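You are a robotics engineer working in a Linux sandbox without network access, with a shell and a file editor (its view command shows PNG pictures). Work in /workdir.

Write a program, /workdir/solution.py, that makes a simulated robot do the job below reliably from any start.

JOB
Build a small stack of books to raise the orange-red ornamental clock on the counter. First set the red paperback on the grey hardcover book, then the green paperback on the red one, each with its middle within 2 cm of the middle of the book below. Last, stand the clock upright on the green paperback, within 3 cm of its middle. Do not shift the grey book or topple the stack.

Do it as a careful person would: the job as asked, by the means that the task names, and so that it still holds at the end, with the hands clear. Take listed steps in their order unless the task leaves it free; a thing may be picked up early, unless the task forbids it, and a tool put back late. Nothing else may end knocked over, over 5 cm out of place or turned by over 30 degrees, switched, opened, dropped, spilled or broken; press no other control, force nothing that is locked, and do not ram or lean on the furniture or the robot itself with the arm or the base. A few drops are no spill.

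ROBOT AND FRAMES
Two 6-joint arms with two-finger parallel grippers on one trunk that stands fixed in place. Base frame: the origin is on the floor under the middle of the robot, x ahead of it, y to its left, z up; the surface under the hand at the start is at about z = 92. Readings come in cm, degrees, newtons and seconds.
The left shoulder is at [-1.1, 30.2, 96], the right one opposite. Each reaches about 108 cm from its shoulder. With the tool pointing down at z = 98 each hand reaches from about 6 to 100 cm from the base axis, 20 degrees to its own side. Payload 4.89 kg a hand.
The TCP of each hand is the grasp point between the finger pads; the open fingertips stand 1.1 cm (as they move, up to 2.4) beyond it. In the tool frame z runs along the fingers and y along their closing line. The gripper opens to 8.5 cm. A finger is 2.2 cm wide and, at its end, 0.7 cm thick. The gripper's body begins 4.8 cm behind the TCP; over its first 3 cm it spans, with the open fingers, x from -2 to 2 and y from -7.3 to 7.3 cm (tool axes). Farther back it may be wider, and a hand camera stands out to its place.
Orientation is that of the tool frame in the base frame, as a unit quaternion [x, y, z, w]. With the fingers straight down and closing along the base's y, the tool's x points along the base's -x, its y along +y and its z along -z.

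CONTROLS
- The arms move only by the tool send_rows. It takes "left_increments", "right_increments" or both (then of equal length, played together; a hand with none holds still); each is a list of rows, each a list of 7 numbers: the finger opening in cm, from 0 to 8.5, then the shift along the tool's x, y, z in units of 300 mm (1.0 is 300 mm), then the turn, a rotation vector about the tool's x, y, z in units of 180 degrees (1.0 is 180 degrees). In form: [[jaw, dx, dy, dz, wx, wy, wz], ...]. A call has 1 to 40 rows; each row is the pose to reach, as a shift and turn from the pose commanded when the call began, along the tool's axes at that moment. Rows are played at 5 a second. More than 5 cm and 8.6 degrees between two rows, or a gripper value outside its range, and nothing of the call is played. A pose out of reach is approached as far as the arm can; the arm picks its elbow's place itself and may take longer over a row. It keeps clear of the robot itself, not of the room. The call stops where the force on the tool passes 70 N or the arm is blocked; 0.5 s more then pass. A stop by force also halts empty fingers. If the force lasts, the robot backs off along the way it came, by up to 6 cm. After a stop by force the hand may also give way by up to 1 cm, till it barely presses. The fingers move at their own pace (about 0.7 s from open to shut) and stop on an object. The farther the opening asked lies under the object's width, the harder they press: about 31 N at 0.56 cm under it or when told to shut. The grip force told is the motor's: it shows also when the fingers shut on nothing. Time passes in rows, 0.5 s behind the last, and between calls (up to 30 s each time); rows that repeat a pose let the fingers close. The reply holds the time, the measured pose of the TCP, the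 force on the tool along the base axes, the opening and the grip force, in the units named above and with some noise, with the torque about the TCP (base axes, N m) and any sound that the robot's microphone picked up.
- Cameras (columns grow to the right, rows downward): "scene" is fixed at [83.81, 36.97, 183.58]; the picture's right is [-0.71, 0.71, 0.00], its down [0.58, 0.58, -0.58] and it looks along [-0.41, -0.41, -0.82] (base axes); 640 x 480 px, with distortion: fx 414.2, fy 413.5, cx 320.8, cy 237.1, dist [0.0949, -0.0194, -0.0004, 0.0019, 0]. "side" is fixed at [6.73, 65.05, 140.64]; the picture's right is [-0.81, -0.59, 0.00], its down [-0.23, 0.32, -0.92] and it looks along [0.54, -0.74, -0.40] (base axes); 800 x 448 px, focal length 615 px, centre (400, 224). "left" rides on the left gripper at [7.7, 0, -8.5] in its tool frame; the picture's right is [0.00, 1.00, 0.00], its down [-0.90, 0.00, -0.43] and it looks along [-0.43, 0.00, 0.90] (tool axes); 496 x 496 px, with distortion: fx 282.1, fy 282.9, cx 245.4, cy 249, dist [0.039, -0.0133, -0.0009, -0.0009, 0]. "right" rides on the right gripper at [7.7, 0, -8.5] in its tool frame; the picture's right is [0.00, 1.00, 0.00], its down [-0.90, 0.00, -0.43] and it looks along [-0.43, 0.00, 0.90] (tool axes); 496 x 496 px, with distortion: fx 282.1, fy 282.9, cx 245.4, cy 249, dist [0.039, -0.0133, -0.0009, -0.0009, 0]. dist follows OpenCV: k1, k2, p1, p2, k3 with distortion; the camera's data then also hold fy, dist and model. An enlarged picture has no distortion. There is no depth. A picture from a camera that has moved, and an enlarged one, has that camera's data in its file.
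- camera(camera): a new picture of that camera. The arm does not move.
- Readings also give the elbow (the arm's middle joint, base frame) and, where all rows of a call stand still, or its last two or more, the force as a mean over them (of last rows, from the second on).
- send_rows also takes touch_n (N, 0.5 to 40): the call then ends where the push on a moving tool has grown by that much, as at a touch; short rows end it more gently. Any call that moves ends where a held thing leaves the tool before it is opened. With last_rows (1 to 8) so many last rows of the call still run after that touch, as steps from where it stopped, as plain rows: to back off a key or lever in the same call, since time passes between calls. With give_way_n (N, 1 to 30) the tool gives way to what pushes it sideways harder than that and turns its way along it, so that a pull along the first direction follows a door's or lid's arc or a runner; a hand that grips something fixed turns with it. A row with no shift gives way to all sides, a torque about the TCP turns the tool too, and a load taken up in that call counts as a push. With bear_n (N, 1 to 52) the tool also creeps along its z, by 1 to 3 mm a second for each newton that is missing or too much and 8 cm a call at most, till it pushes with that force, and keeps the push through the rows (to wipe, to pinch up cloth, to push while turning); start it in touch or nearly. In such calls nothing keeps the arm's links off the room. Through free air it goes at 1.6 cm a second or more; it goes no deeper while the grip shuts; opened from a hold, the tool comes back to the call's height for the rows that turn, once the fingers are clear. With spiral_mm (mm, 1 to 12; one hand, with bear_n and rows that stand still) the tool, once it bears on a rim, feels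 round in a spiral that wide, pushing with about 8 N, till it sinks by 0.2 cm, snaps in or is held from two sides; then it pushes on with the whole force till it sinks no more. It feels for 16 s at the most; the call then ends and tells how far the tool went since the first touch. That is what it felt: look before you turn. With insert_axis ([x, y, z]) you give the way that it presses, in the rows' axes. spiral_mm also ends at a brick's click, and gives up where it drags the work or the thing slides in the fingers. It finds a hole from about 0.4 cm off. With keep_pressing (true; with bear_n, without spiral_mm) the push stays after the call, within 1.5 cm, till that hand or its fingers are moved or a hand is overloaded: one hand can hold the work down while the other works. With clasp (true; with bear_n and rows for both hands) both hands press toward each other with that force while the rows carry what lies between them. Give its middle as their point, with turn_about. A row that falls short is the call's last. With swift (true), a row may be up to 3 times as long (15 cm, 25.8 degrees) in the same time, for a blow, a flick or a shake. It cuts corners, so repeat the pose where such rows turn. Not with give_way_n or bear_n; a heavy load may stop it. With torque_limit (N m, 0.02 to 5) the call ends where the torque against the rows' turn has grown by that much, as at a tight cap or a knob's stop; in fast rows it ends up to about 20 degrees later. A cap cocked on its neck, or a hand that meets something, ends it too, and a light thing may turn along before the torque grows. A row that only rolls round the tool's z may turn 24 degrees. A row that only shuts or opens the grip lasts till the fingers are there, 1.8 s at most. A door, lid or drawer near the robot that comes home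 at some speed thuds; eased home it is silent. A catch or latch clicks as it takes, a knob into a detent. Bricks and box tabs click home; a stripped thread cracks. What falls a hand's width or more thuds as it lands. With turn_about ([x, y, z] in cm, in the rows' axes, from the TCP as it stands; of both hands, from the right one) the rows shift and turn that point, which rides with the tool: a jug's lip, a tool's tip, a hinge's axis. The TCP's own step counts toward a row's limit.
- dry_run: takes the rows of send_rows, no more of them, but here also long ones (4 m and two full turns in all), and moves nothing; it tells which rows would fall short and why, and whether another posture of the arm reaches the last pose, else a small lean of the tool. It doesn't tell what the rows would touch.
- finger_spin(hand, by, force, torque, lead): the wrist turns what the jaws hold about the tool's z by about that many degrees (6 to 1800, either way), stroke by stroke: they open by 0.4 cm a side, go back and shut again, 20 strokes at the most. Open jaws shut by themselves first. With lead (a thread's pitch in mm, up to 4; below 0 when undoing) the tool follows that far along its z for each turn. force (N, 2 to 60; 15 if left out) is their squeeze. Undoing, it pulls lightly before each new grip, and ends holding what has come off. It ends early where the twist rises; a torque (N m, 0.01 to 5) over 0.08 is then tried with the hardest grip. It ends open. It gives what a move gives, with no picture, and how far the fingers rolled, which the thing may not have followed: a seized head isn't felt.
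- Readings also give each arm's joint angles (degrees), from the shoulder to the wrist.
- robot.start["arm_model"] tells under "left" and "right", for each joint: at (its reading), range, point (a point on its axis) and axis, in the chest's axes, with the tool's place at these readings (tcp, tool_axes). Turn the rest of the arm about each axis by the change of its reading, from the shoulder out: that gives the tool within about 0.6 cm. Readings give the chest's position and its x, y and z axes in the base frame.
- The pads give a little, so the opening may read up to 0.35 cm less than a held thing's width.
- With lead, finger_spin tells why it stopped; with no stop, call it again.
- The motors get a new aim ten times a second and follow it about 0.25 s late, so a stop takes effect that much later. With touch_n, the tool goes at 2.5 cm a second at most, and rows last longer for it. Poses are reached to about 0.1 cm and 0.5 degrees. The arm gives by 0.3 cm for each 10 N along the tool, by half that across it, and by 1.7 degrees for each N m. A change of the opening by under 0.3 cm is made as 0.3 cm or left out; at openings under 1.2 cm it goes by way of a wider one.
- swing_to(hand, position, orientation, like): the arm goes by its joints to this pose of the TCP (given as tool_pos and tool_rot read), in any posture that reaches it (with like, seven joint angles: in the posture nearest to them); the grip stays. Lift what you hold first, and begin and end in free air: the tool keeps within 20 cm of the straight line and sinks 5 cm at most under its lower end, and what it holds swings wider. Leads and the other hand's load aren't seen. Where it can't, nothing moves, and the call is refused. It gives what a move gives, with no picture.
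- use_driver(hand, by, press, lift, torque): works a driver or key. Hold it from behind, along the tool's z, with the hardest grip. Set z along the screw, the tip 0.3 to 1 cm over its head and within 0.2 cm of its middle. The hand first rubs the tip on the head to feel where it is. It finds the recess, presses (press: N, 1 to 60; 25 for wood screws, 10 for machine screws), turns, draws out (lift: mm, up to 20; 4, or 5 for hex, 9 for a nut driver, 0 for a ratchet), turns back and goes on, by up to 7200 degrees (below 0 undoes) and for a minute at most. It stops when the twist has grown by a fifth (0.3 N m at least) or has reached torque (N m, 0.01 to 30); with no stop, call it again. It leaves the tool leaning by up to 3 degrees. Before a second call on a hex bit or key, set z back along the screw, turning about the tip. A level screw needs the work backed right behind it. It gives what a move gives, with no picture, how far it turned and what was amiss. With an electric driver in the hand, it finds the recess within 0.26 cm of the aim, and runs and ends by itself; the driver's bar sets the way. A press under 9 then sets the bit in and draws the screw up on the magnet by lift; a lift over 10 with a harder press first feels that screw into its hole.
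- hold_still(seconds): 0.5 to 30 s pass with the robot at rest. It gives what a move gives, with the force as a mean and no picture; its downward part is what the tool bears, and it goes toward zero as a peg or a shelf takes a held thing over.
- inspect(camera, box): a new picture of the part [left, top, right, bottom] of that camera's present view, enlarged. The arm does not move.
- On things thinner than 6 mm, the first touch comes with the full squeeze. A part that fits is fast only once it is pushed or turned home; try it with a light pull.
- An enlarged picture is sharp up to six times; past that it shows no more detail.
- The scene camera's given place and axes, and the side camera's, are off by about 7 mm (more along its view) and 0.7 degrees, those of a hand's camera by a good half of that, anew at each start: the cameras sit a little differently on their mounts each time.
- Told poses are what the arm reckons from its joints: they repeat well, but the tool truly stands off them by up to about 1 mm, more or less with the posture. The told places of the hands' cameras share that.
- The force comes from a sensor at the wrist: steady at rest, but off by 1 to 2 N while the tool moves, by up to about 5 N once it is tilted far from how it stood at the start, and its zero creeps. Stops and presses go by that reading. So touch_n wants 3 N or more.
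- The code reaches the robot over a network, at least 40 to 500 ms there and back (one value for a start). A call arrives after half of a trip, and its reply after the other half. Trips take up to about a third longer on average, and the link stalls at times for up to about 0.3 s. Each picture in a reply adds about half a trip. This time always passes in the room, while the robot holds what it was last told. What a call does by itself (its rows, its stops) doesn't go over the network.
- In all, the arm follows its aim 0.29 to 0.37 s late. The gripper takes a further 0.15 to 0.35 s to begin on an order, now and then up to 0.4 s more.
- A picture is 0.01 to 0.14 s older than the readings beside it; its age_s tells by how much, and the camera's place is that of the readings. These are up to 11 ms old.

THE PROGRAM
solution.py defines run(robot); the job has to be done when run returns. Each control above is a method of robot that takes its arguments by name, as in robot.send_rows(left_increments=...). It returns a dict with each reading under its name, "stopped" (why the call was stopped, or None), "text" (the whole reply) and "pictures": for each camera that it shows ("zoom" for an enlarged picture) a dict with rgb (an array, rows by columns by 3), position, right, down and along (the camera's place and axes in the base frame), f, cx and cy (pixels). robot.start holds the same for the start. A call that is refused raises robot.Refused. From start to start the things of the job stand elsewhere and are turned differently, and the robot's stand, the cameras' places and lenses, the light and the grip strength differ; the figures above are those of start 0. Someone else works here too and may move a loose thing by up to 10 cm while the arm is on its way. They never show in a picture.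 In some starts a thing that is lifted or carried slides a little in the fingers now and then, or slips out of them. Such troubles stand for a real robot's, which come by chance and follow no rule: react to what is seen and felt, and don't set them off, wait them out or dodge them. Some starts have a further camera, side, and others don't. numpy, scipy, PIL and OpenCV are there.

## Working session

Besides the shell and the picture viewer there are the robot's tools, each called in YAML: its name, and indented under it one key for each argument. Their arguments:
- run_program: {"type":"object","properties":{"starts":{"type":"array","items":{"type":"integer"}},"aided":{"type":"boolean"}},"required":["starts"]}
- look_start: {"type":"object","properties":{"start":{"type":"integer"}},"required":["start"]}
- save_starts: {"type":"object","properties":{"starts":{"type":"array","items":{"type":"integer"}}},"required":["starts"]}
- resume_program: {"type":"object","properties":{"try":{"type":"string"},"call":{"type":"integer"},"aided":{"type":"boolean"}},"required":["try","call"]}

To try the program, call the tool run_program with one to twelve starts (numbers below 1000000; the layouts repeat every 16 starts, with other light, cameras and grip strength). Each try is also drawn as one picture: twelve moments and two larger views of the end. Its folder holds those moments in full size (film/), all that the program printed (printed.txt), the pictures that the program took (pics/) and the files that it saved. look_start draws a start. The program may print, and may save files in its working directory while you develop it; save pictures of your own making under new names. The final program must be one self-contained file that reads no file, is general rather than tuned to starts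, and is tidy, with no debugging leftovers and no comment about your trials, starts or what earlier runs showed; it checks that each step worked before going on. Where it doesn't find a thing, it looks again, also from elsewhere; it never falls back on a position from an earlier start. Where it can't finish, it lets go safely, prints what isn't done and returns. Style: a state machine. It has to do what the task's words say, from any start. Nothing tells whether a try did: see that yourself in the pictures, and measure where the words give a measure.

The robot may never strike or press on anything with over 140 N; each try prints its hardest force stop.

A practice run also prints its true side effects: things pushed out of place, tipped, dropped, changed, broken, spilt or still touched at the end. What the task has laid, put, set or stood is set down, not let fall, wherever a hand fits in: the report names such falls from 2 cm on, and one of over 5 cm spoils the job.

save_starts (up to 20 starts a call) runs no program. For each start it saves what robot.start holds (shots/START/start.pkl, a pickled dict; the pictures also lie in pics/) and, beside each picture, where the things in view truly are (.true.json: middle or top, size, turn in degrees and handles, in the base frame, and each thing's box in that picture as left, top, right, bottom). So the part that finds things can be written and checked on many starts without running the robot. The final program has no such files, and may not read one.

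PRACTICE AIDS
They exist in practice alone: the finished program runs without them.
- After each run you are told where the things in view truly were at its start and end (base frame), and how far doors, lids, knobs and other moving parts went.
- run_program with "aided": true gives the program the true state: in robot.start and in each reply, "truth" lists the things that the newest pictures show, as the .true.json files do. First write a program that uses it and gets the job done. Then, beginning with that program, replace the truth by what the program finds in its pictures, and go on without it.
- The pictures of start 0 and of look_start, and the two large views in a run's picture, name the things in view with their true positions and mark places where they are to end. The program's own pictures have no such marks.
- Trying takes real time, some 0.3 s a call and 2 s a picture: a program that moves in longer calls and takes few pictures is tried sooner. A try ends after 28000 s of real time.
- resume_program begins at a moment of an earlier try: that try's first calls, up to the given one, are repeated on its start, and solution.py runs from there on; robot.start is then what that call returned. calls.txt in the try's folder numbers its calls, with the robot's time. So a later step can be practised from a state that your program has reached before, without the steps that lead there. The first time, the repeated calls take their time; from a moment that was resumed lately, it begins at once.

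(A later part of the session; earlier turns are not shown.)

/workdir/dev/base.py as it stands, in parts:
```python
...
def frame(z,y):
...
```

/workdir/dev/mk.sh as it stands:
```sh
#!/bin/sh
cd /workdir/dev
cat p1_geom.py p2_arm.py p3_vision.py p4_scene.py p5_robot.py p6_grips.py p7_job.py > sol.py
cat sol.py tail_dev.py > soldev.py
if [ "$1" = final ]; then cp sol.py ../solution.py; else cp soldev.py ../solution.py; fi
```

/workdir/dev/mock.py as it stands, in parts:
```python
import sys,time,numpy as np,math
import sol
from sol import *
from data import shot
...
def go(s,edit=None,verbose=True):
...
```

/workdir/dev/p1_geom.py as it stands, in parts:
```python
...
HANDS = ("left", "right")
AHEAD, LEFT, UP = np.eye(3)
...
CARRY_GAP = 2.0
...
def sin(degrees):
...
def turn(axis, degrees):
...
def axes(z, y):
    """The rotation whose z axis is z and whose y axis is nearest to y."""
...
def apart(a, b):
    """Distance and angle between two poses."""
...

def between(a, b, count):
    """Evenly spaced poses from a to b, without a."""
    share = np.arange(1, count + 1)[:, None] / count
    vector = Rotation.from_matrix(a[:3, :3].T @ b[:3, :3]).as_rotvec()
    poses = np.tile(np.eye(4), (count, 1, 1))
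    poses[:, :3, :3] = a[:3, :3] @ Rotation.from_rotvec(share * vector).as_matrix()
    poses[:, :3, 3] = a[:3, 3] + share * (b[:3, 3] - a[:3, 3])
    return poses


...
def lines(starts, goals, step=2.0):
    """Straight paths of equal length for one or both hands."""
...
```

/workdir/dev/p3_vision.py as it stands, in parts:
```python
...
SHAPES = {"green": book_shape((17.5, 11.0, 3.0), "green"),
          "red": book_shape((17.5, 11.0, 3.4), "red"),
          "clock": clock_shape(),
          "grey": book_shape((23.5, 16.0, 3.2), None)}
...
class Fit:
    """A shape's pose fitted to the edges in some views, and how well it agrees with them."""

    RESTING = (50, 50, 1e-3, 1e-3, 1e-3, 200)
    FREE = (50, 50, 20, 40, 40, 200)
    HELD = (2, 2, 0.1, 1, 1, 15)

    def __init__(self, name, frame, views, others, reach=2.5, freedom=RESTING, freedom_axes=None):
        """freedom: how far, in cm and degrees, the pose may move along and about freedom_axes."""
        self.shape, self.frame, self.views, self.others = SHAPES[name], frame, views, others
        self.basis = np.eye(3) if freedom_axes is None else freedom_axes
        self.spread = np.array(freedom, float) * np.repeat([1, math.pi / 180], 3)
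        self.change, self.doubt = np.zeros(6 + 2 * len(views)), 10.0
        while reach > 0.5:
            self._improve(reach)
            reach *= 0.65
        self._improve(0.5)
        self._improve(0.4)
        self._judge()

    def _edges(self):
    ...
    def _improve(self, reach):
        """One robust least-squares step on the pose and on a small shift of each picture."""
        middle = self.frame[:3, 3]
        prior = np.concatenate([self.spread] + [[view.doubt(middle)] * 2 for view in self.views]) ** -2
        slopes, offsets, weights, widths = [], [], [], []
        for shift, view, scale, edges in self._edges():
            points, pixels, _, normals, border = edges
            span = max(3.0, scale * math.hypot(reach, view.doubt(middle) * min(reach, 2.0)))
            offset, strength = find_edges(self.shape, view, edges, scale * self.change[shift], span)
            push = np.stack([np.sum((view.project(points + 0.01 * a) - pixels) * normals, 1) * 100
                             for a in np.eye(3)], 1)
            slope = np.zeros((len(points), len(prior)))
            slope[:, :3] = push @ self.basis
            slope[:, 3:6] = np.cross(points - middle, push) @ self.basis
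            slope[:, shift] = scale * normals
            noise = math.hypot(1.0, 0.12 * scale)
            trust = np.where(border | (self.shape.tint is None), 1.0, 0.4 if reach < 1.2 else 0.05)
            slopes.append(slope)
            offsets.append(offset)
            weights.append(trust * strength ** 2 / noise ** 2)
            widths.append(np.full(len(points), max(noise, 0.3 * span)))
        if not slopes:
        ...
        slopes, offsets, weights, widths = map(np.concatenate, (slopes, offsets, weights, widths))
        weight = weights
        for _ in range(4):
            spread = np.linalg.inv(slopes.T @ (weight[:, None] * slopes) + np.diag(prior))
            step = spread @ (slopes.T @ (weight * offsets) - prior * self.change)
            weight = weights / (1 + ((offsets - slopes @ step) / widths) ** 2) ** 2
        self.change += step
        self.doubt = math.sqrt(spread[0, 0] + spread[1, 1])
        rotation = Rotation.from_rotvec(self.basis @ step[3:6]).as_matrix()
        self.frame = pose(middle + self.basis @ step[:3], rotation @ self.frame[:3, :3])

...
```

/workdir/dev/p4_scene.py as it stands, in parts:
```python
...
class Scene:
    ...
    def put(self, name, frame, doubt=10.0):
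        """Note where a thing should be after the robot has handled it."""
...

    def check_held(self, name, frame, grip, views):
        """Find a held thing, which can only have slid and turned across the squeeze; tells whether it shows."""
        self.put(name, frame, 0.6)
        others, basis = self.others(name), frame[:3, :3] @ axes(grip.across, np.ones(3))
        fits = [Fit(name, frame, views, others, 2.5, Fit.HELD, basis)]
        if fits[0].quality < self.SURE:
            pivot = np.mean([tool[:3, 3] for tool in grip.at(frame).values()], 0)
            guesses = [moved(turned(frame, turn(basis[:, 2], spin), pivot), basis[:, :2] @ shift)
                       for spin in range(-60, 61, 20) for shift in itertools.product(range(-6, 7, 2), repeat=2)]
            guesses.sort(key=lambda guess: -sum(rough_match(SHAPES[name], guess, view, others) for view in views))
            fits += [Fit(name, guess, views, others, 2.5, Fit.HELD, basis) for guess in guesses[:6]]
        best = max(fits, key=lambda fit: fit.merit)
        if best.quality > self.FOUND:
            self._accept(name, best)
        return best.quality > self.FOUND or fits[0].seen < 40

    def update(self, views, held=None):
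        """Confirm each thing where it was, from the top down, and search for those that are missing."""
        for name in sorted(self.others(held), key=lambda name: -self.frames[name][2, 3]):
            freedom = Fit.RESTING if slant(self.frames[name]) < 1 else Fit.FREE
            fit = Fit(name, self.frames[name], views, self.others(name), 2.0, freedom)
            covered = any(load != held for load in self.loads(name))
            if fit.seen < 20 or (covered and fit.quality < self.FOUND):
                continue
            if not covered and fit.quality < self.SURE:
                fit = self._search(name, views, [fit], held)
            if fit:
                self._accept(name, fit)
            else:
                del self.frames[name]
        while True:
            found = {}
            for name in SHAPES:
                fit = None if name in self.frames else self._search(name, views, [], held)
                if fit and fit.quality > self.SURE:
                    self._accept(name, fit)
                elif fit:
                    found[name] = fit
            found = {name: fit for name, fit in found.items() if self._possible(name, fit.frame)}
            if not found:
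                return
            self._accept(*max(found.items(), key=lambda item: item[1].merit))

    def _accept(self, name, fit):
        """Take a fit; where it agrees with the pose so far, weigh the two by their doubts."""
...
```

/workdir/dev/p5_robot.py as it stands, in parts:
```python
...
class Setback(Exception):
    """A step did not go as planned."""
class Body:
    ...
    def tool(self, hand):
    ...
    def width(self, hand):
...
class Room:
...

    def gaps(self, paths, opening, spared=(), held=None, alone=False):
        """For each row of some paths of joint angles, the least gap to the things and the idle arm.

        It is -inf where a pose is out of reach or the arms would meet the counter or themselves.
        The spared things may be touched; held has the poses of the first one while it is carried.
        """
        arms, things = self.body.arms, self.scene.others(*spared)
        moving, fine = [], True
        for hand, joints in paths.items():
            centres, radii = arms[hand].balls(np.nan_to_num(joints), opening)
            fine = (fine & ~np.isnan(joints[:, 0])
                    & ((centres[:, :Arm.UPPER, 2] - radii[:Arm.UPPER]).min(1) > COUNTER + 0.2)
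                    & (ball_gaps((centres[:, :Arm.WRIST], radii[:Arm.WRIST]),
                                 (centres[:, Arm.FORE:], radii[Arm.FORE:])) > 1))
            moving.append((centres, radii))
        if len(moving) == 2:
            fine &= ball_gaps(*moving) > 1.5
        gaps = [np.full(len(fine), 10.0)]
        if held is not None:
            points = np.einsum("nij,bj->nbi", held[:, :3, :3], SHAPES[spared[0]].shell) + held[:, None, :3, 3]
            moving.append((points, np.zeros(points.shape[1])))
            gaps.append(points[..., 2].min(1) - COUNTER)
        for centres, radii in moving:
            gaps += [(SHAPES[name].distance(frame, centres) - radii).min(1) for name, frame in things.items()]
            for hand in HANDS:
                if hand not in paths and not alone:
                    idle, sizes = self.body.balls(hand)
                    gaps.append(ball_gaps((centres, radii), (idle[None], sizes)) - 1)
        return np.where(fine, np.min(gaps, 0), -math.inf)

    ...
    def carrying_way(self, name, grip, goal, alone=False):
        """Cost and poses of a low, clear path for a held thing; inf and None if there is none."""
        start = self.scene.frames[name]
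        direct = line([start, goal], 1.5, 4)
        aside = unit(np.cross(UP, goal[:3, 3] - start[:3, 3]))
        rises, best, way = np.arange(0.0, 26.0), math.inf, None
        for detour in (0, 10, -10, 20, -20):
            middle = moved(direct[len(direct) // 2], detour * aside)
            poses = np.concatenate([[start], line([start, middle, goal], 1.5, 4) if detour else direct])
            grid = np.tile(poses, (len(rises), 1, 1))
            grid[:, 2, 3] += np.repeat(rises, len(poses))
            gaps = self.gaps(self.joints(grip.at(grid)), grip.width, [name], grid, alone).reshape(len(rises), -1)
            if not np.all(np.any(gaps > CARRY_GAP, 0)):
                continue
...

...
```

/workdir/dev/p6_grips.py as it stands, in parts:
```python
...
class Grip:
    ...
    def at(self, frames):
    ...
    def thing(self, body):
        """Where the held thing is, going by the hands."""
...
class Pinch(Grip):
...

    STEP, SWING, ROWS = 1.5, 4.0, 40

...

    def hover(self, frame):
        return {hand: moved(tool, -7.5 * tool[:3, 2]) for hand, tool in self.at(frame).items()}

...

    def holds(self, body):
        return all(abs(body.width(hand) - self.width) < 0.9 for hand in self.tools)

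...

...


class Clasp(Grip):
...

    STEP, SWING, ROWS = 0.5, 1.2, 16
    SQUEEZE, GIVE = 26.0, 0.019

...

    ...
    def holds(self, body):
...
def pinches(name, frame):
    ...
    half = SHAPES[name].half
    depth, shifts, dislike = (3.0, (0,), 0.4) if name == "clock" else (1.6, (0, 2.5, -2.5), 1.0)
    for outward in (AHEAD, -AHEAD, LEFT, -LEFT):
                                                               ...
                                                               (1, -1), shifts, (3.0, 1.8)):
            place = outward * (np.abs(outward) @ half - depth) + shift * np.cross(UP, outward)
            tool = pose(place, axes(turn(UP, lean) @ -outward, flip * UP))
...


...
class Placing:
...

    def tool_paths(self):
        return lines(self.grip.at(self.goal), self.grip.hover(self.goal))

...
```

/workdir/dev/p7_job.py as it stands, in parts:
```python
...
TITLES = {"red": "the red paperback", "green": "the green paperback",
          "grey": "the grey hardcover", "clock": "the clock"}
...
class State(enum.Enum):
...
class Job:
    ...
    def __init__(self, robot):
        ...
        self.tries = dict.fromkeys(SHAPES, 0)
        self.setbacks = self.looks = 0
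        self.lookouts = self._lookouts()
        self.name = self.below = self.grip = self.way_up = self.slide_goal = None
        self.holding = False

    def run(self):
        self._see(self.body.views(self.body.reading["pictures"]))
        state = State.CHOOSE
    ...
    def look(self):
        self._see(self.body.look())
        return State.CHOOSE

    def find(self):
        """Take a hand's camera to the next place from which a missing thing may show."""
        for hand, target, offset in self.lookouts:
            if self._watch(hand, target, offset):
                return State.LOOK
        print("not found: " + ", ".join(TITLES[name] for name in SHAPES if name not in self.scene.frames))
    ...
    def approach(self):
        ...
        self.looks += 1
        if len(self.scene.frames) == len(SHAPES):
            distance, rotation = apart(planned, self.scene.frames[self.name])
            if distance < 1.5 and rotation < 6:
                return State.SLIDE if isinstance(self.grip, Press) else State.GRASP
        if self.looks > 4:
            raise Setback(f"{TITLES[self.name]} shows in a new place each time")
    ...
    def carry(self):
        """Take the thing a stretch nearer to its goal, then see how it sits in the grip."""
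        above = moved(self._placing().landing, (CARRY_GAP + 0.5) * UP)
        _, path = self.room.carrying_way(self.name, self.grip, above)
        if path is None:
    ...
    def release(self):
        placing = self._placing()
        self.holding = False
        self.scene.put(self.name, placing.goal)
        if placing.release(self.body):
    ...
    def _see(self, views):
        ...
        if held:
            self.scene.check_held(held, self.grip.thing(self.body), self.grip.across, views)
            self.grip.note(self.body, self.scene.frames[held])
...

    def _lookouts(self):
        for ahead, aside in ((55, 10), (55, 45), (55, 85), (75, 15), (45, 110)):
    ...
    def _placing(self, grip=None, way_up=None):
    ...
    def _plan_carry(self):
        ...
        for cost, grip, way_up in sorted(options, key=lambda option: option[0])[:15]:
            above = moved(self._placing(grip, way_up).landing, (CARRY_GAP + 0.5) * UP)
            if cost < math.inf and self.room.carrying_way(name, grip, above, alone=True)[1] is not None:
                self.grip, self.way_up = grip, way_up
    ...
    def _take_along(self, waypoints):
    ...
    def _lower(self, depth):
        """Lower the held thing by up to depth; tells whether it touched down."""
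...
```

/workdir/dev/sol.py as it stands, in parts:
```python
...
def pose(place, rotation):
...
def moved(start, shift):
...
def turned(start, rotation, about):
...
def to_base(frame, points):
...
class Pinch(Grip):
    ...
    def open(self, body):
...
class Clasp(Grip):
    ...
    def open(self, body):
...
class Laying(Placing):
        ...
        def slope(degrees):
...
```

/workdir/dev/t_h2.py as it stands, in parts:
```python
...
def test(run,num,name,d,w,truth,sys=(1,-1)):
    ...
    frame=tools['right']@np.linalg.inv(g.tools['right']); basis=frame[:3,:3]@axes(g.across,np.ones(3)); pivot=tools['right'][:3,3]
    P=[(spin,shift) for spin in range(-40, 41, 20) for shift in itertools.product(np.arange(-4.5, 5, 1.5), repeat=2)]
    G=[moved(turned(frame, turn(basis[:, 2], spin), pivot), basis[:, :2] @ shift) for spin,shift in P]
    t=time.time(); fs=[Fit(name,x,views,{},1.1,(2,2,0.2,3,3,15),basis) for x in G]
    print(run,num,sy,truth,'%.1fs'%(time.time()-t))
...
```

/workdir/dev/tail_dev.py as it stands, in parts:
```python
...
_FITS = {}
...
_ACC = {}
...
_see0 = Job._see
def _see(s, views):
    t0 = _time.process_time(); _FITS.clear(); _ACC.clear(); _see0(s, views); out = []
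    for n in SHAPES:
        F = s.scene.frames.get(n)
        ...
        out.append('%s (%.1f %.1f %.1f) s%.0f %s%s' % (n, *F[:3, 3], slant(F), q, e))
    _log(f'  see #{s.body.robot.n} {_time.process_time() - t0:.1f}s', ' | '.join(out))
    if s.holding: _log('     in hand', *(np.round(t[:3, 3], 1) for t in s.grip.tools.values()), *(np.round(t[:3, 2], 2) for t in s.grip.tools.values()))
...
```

View /tmp/a.png

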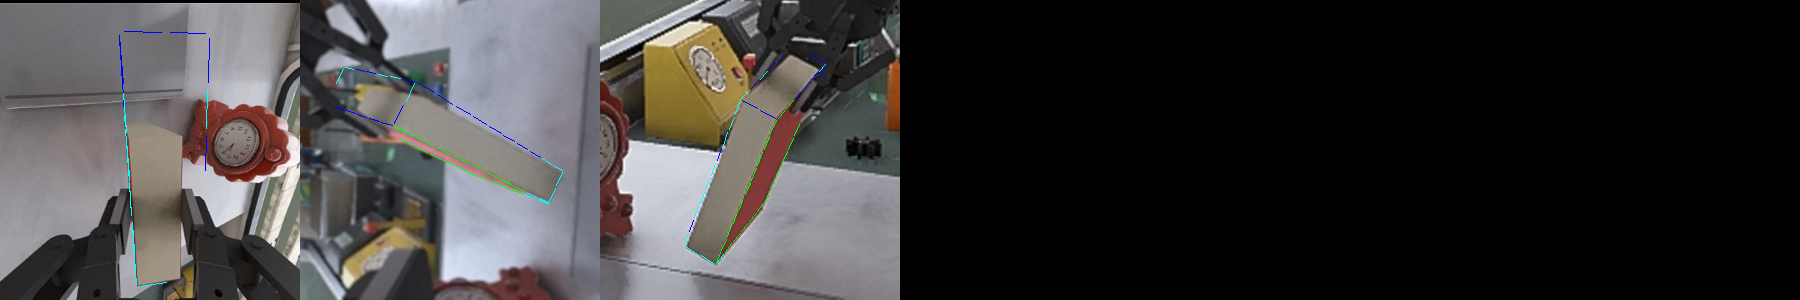

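```bash
cd /workdir/dev; python3 - <<'EOF'
s=open('p3_vision.py').read()
s=s.replace('''    HELD = (2, 2, 0.1, 1, 1, 15)

    def __init__(self, name, frame, views, others, reach=2.5, freedom=RESTING, freedom_axes=None):
        """freedom: how far, in cm and degrees, the pose may move along and about freedom_axes."""
        self.shape, self.frame, self.views, self.others = SHAPES[name], frame, views, others
        self.basis = np.eye(3) if freedom_axes is None else freedom_axes
''','''    HELD = (2, 2, 0.1, 1, 1, 15)
    LOOSE = (3, 3, 0.2, 8, 8, 20)

    def __init__(self, name, frame, views, others, reach=2.5, freedom=RESTING, joint=None):
        """freedom: how far, in cm and degrees, the pose may move along and about the axes of joint."""
        self.shape, self.frame, self.views, self.others = SHAPES[name], frame, views, others
        self.joint = pose(frame[:3, 3], np.eye(3)) if joint is None else joint
''')
s=s.replace('''        middle = self.frame[:3, 3]
        prior =''','''        middle, basis = self.frame[:3, 3], self.joint[:3, :3]
        pivot = to_base(self.joint, self.change[:3])
        prior =''')
s=s.replace('''push @ self.basis
            slope[:, 3:6] = np.cross(points - middle, push) @ self.basis''','''push @ basis
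            slope[:, 3:6] = np.cross(points - pivot, push) @ basis''')
s=s.replace('''        rotation = Rotation.from_rotvec(self.basis @ step[3:6]).as_matrix()
        self.frame = pose(middle + self.basis @ step[:3], rotation @ self.frame[:3, :3])''','''        rotation = Rotation.from_rotvec(basis @ step[3:6]).as_matrix()
        self.frame = moved(turned(self.frame, rotation, pivot), basis @ step[:3])''')
open('p3_vision.py','w').write(s)
s=open('t_h2.py').read()
s=s.replace("(2,2,0.2,3,3,15),basis)","Fit.LOOSE,pose(pivot,basis))").replace("Fit(name,x,views,{},1.1","Fit(name,x,views,{},REACH").replace("ims=[]","ims=[]\nimport sys\nREACH=float(sys.argv[1]);ST=float(sys.argv[2])",1).replace("np.arange(-4.5, 5, 1.5)","np.arange(-4, 4.1, ST)")
open('t_h2.py','w').write(s)
EOF
./mk.sh; python3 t_h2.py 2.0 2
```

```text
017_start13 14 1 (48.1, -14.0, 103.8) 2.6s
    -40 [ 0. -4.] [ 46.6 -17.3 106.1] 0.5 114 [  6.1  -9.5 -49.7]
    -20 [ 4. -2.] [ 47.4 -14.6 105.7] 0.48 128 [  3.5  -8.7 -37.8]
    -40 [-4. -4.] [ 46.9 -14.8 105.2] 0.45 128 [  2.6  -8.6 -39.6]
    40 [-2.  4.] [ 46.4 -15.9 107.7] 0.42 112 [ -2.7 -11.2  13.7]
017_start13 14 -1 (48.1, -14.0, 103.8) 2.9s
    0 [ 0. -2.] [ 48.2 -14.1 103.5] 0.86 135 [0.7 9.2 9.2]
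    0 [ 0. -4.] [ 48.2 -14.1 103.4] 0.86 135 [0.6 9.2 9.3]
    20 [ 0. -2.] [ 48.3 -14.2 103.5] 0.83 132 [0.8 9.1 9.7]
    40 [-4.  0.] [ 48.  -12.2 104.1] 0.8 129 [ 1.2  9.  13. ]
017_start12 191 1 (63.5, -4.7, 108.8) 3.3s
    -20 [ 0. -2.] [ 63.3  -4.6 109.2] 0.82 175 [  0.2 -15.3  -0.1]
    -20 [0. 0.] [ 63.3  -4.4 109.1] 0.81 176 [ -0.1 -15.3   0.1]
    -20 [ 0. -4.] [ 63.4  -4.7 109.2] 0.81 176 [ -0.3 -15.3  -0.1]
    -20 [-2. -4.] [ 63.7  -4.9 109.2] 0.76 187 [ -0.4 -15.   -0.1]
017_start12 191 -1 (63.5, -4.7, 108.8) 3.0s
    20 [-2.  0.] [ 63.3  -4.6 109.2] 0.79 158 [ 0.7 15.1  0.3]
    0 [-2.  0.] [ 63.4  -4.7 109.2] 0.78 159 [ 0.3 15.3  0.2]
    20 [-4.  0.] [ 63.4  -4.8 109.2] 0.77 159 [-0.5 15.6  0.1]
    0 [-2.  2.] [ 63.   -4.8 109.9] 0.72 195 [ 3.2 13.3  2.8]
017_start12 196 1 (50.4, 3.7, 110.1) 3.3s
    -20 [-2. -2.] [ 50.5   3.7 110.4] 0.7 229 [  1.6 -14.2  -0.3]
    0 [0. 0.] [ 50.2   4.1 110.5] 0.7 201 [  1.2 -15.1  -0.2]
    20 [-4.  2.] [ 50.3   4.1 110.4] 0.69 201 [  0.1 -15.2   0.1]
    20 [-2. -2.] [ 50.6   3.7 110.4] 0.67 209 [  0.5 -14.5  -0.1]
017_start12 196 -1 (50.4, 3.7, 110.1) 3.2s
    0 [0. 0.] [ 50.2   4.  110.5] 0.69 189 [ 1.9 15.   0.2]
    20 [-2. -2.] [ 50.5   3.7 110.5] 0.67 208 [ 2.  13.8  0.3]
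    -20 [ 0. -4.] [ 50.4   3.9 110.5] 0.67 191 [ 1.6 15.3 -0. ]
    -20 [-2. -2.] [ 50.5   3.6 110.5] 0.63 183 [ 1.7 14.5  0.6]
```

View /tmp/a.png

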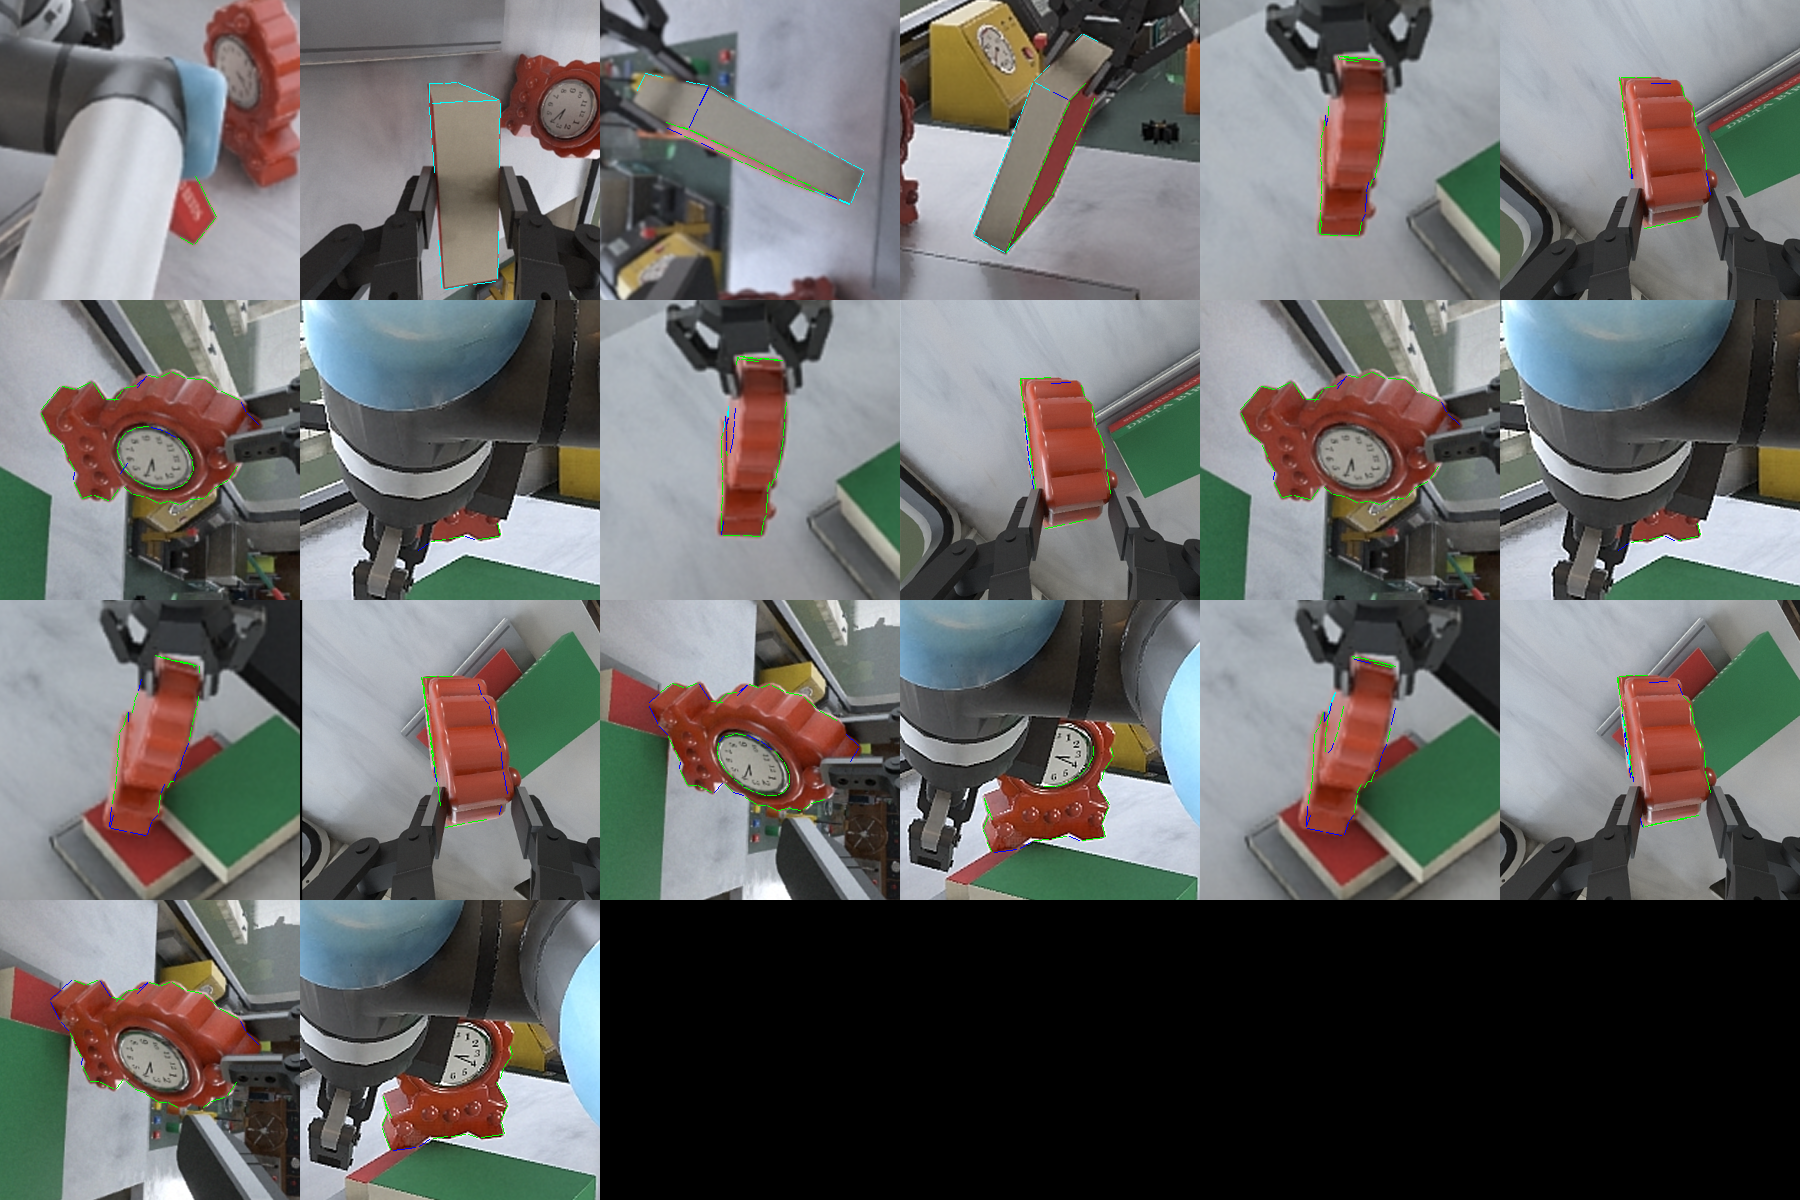

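```bash
cd /workdir/dev; python3 - <<'EOF'
def sub(f,*pairs):
    s=open(f).read()
    for a,b in pairs:
        assert s.count(a)==1,(f,a,s.count(a))
        s=s.replace(a,b)
    open(f,'w').write(s)
open('ed.py','w').write('''def sub(f,*pairs):
    s=open(f).read()
    for a,b in pairs:
        assert s.count(a)==1,(f,a,s.count(a))
        s=s.replace(a,b)
    open(f,'w').write(s)
def block(f,start,end,new):
    s=open(f).read(); assert s.count(start)==1,(start,s.count(start)); i=s.index(start); j=s.index(end,i+1) if end else len(s)
    open(f,'w').write(s[:i]+new+s[j:])
''')
from ed import *
block('p4_scene.py','    def check_held','    def update','''    def check_held(self, name, frame, grip, views):
        """Find a held thing where the hands should have it, or else where it may have slid to."""
        self.put(name, frame, 0.6)
        others = self.others(name)
        pivot = np.mean([tool[:3, 3] for tool in grip.at(frame).values()], 0)
        joint = pose(pivot, frame[:3, :3] @ axes(grip.across, np.ones(3)))
        fit = Fit(name, frame, views, others, 2.5, Fit.HELD, joint)
        if fit.quality < self.SURE:
            guesses = [moved(turned(frame, turn(joint[:3, 2], spin), pivot), joint[:3, :2] @ shift)
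                       for spin in (0, 30, -30) for shift in itertools.product(range(-4, 5, 2), repeat=2)]
            slid = max((Fit(name, guess, views, others, 2.0, Fit.LOOSE, joint) for guess in guesses),
                       key=lambda fit: fit.merit)
            fit = slid if slid.merit > fit.merit + 0.08 else fit
        if fit.quality > self.FOUND:
            self._accept(name, fit)

''')
sub('p5_robot.py',
('held=None, alone=False):','held=None, sag=0.0, alone=False):'),
('''held has the poses of the first one while it is carried.
''','''held has the poses of the first one while it is carried,
        and it needs room to slide down by sag.
'''),
('''            moving.append((points, np.zeros(points.shape[1])))
''','''            moving += [(points - drop * UP, np.zeros(points.shape[1])) for drop in {0.0, sag}]
'''),
('grip.width, [name], grid, alone).reshape(len(rises), -1)','grip.width, [name], grid, grip.SAG, alone)\n            gaps = gaps.reshape(len(rises), -1)'))
sub('p6_grips.py',
('STEP, SWING, ROWS = 1.5, 4.0, 40','STEP, SWING, ROWS, SAG = 1.5, 4.0, 40, 2.5'),
('STEP, SWING, ROWS = 0.5, 1.2, 16','STEP, SWING, ROWS, SAG = 0.5, 1.2, 16, 0.0'),
('abs(body.width(hand) - self.width) < 0.9','-2 < body.width(hand) - self.width < 1'),
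('-7.5 * tool[:3, 2]','-9 * tool[:3, 2]'),
('(3.0, (0,), 0.4) if name == "clock" else (1.6, (0, 2.5, -2.5), 1.0)','(4.2, (0,), 0.4) if name == "clock" else (3.6, (0, 2.5, -2.5), 1.0)'),
('np.abs(outward) @ half - depth)','np.abs(outward) @ half - depth + 2 * abs(sin(lean)))'),
('''    def tool_paths(self):
        return lines(self.grip.at''','''    def above(self):
        return moved(self.landing, (CARRY_GAP + self.grip.SAG + 0.5) * UP)

    def tool_paths(self):
        return lines(self.grip.at'''))
sub('p7_job.py',
('''        above = moved(self._placing().landing, (CARRY_GAP + 0.5) * UP)
        _, path = self.room.carrying_way(self.name, self.grip, above)''','''        _, path = self.room.carrying_way(self.name, self.grip, self._placing().above())'''),
('''        self._see(self.body.look())
        self.looks += 1
        if self.looks > 10 or (self.below and self.below not in self.scene.frames):
            raise Setback(f"the place for {TITLES[self.name]} does not show steadily")
        above = moved(self._placing().landing, (CARRY_GAP + 0.5) * UP)
        distance, rotation = apart(self.scene.frames[self.name], above)
        return State.SET_DOWN if distance < 1.5 and rotation < 5 else State.CARRY
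''','''        self._see_held()
        return State.SET_DOWN if near(self.scene.frames[self.name], self._placing().above()) else State.CARRY
'''),
('''        self.looks = 0
        landing = self._placing().landing
        self._take_along([self.scene.frames[self.name], moved(landing, CARRY_GAP * UP), moved(landing, 1.2 * UP)])
        if not self._lower(2.8):
            raise Setback(f"{TITLES[self.name]} did not touch down where it should")
        return State.RELEASE
''','''        """Lower the thing until it touches, and see that it is in its place before letting go."""
        placing, height = self._placing(), self.grip.SAG + 1.2
        self._take_along([self.scene.frames[self.name], moved(placing.above(), -0.5 * UP),
                          moved(placing.landing, height * UP)])
        if not self._lower(height + 1.6):
            raise Setback(f"{TITLES[self.name]} did not touch down where it should")
        self._see_held()
        placed = near(self.scene.frames[self.name], self._placing().landing)
        return State.RELEASE if placed or not self.grip.holds(self.body) else State.CARRY
'''),
('''        placing = self._placing()
        self.holding = False
''','''        placing = self._placing()
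        self.holding, self.looks = False, 0
'''),
('''        if len(self.scene.frames) == len(SHAPES):
            distance, rotation = apart(planned, self.scene.frames[self.name])
            if distance < 1.5 and rotation < 6:
                return State.SLIDE if isinstance(self.grip, Press) else State.GRASP
''','''        if len(self.scene.frames) == len(SHAPES) and near(planned, self.scene.frames[self.name]):
            return State.SLIDE if isinstance(self.grip, Press) else State.GRASP
'''),
('self.grip.thing(self.body), self.grip.across, views)','self.grip.thing(self.body), self.grip, views)'),
('''    def _lookouts(self):''','''    def _see_held(self):
        self._see(self.body.look())
        self.looks += 1
        if self.looks > 12 or (self.below and self.below not in self.scene.frames):
            raise Setback(f"the place for {TITLES[self.name]} does not show steadily")

    def _lookouts(self):'''),
('''            above = moved(self._placing(grip, way_up).landing, (CARRY_GAP + 0.5) * UP)
''','''            above = self._placing(grip, way_up).above()
'''))
sub('p1_geom.py',('''def between(a, b, count):''','''def near(a, b):
    distance, rotation = apart(a, b)
    return distance < 1.5 and rotation < 5


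def between(a, b, count):'''))
sub('tail_dev.py',('''    t0 = _time.process_time(); _FITS.clear(); _ACC.clear(); _see0(s, views); out = []
''','''    import pickle, copy
    s._k = getattr(s, '_k', -1) + 1
    pickle.dump(dict(frames=dict(s.scene.frames), doubts=dict(s.scene.doubts), held=s.name if s.holding else None, truth=dict(_TRUTH),
        grip=s.grip and (type(s.grip).__name__, dict(s.grip.tools), s.grip.across), thing=s.grip.thing(s.body) if s.holding else None,
        balls=[np.concatenate(p) for p in zip(*map(s.body.balls, HANDS))]), open(f'see{s._k}.pkl', 'wb'))
    t0 = _time.process_time(); _FITS.clear(); _ACC.clear(); _see0(s, views); out = []
'''),("f'  see #{s.body.robot.n} ","f'  see{s._k} #{s.body.robot.n} "))
EOF
./mk.sh; python3 mock.py 0 1 2 3 4 5 7 8 9 10 11 12 13 14 15 2>&1 | grep -v '^done' | cut -c1-150
```

```text
  plan 0.6s red grey Pinch ['right'] cost 0.0 (0, 1) [ 0.  0. -1.] land [ 0.82  0.   -0.57]
  plan 0.3s green red Clasp ['left', 'right'] cost 4.009137594713567 (0, 1) [-0.02 -0.5  -0.87] [ 0.01  0.34 -0.94] land [ 0.   -0.5  -0.87] [-0.    0
  plan 0.3s clock green Pinch ['right'] cost 0.0 (47, 1) [ 0.  0. -1.] land [ 0.  0. -1.]
0 rows 520 calls 43 2.4s
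  plan 0.6s red grey Pinch ['right'] cost 0.0 (0, 1) [ 0.  0. -1.] land [ 0.82  0.   -0.57]
  plan 0.3s green red Clasp ['left', 'right'] cost 4.009137594713567 (0, 1) [-0.02 -0.5  -0.87] [ 0.01  0.34 -0.94] land [ 0.   -0.5  -0.87] [-0.    0
  plan 0.2s clock green Pinch ['right'] cost 0.0 (47, 1) [ 0.  0. -1.] land [ 0.  0. -1.]
1 rows 540 calls 43 2.3s
  plan 0.6s red grey Pinch ['right'] cost 0.0 (0, 1) [ 0.  0. -1.] land [ 0.82  0.   -0.57]
  plan 0.3s green red Clasp ['left', 'right'] cost 4.009137594713567 (0, 1) [-0.02 -0.5  -0.87] [ 0.01  0.34 -0.94] land [ 0.   -0.5  -0.87] [-0.    0
  plan 0.3s clock green Pinch ['right'] cost 0.0 (47, 1) [ 0.  0. -1.] land [ 0.  0. -1.]
2 rows 525 calls 42 2.1s
  plan 0.6s red grey Pinch ['right'] cost 0.0 (0, 1) [ 0.  0. -1.] land [ 0.82  0.   -0.57]
  plan 0.3s green red Clasp ['left', 'right'] cost 4.009137594713567 (0, 1) [-0.02 -0.5  -0.87] [ 0.01  0.34 -0.94] land [ 0.   -0.5  -0.87] [-0.    0
  plan 0.2s clock green Pinch ['right'] cost 9.600000000000001 (47, 1) [ 0.13  0.39 -0.91] land [ 0.28  0.3  -0.91]
3 rows 543 calls 43 2.3s
  plan 0.6s red grey Pinch ['right'] cost 0.0 (0, 1) [ 0.  0. -1.] land [ 0.82  0.   -0.57]
  plan 0.2s green red Clasp ['left', 'right'] cost 4.009137594713567 (0, 1) [-0.02 -0.5  -0.87] [ 0.01  0.34 -0.94] land [ 0.   -0.5  -0.87] [-0.    0
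  plan 0.2s clock green Pinch ['right'] cost 14.4 (47, 1) [ 0.18  0.56 -0.81] land [ 0.4   0.43 -0.81]
4 rows 559 calls 42 2.1s
  plan 0.6s red grey Pinch ['right'] cost 0.0 (0, 1) [ 0.  0. -1.] land [ 0.82  0.   -0.57]
  plan 0.3s green red Clasp ['left', 'right'] cost 4.009137594713567 (0, 1) [-0.02 -0.5  -0.87] [ 0.01  0.34 -0.94] land [ 0.   -0.5  -0.87] [-0.    0
  plan 0.2s clock green Pinch ['right'] cost 9.600000000000001 (47, 1) [ 0.13  0.39 -0.91] land [ 0.28  0.3  -0.91]
5 rows 542 calls 43 2.4s
  plan 0.6s red grey Pinch ['right'] cost 0.0 (0, 1) [ 0.  0. -1.] land [ 0.82  0.   -0.57]
  plan 0.4s green red Clasp ['left', 'right'] cost 4.009137594713567 (0, 1) [-0.02 -0.5  -0.87] [ 0.01  0.34 -0.94] land [ 0.   -0.5  -0.87] [-0.    0
  plan 0.3s clock green Pinch ['right'] cost 0.0 (47, 1) [ 0.  0. -1.] land [ 0.  0. -1.]
7 rows 544 calls 43 2.4s
  plan 0.7s red grey Pinch ['right'] cost 0.0 (0, 1) [ 0.  0. -1.] land [ 0.82  0.   -0.57]
  plan 0.3s green red Clasp ['left', 'right'] cost 4.009137594713567 (0, 1) [-0.02 -0.5  -0.87] [ 0.01  0.34 -0.94] land [ 0.   -0.5  -0.87] [-0.    0
  plan 0.3s clock green Pinch ['right'] cost 4.800000000000001 (47, 1) [ 0.06  0.2  -0.98] land [ 0.14  0.15 -0.98]
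8 rows 534 calls 43 2.6s
  plan 0.6s red grey Pinch ['right'] cost 0.0 (0, 1) [ 0.  0. -1.] land [ 0.82  0.   -0.57]
  plan 0.3s green red Clasp ['left', 'right'] cost 4.009137594713567 (0, 1) [-0.02 -0.5  -0.87] [ 0.01  0.34 -0.94] land [ 0.   -0.5  -0.87] [-0.    0
  plan 0.3s clock green Pinch ['right'] cost 0.0 (47, 1) [ 0.  0. -1.] land [ 0.  0. -1.]
9 rows 549 calls 43 2.5s
  plan 0.6s red grey Pinch ['right'] cost 0.0 (0, 1) [ 0.  0. -1.] land [ 0.82  0.   -0.57]
  plan 0.3s green red Clasp ['left', 'right'] cost 4.009137594713567 (0, 1) [-0.02 -0.5  -0.87] [ 0.01  0.34 -0.94] land [ 0.   -0.5  -0.87] [-0.    0
  plan 0.3s clock green Pinch ['right'] cost 0.0 (47, 1) [ 0.  0. -1.] land [ 0.  0. -1.]
10 rows 537 calls 43 2.6s
  plan 0.6s red grey Pinch ['right'] cost 0.0 (0, 1) [ 0.  0. -1.] land [ 0.82  0.   -0.57]
  plan 0.3s green red Clasp ['left', 'right'] cost 4.009137594713567 (0, 1) [-0.02 -0.5  -0.87] [ 0.01  0.34 -0.94] land [ 0.   -0.5  -0.87] [-0.    0
  plan 0.2s clock green Pinch ['right'] cost 0.0 (47, 1) [ 0.  0. -1.] land [ 0.  0. -1.]
11 rows 540 calls 43 2.3s
  plan 0.6s red grey Pinch ['right'] cost 0.0 (0, 1) [ 0.  0. -1.] land [ 0.82  0.   -0.57]
  plan 0.3s green red Clasp ['left', 'right'] cost 4.009137594713567 (0, 1) [-0.02 -0.5  -0.87] [ 0.01  0.34 -0.94] land [ 0.   -0.5  -0.87] [-0.    0
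  plan 0.2s clock green Pinch ['right'] cost 0.0 (47, 1) [ 0.  0. -1.] land [ 0.  0. -1.]
12 rows 545 calls 43 2.3s
  plan 0.6s red grey Pinch ['right'] cost 0.0 (0, 1) [ 0.  0. -1.] land [ 0.82  0.   -0.57]
  plan 0.3s green red Clasp ['left', 'right'] cost 4.009137594713567 (0, 1) [-0.02 -0.5  -0.87] [ 0.01  0.34 -0.94] land [ 0.   -0.5  -0.87] [-0.    0
  plan 0.3s clock green Pinch ['right'] cost 0.0 (47, 1) [ 0.  0. -1.] land [ 0.  0. -1.]
13 rows 502 calls 42 2.1s
  plan 0.6s red grey Pinch ['right'] cost 0.0 (0, 1) [ 0.  0. -1.] land [ 0.82  0.   -0.57]
  plan 0.3s green red Clasp ['left', 'right'] cost 4.009137594713567 (0, 1) [-0.02 -0.5  -0.87] [ 0.01  0.34 -0.94] land [ 0.   -0.5  -0.87] [-0.    0
  plan 0.5s clock green Pinch ['right'] cost 0.0 (47, 1) [ 0.  0. -1.] land [ 0.  0. -1.]
14 rows 521 calls 41 3.1s
  plan 0.6s red grey Pinch ['right'] cost 0.0 (0, 1) [ 0.  0. -1.] land [ 0.82  0.   -0.57]
  plan 0.3s green red Clasp ['left', 'right'] cost 4.009137594713567 (0, 1) [-0.02 -0.5  -0.87] [ 0.01  0.34 -0.94] land [ 0.   -0.5  -0.87] [-0.    0
  plan 0.3s clock green Pinch ['right'] cost 0.0 (47, 1) [ 0.  0. -1.] land [ 0.  0. -1.]
15 rows 528 calls 43 2.3s
```

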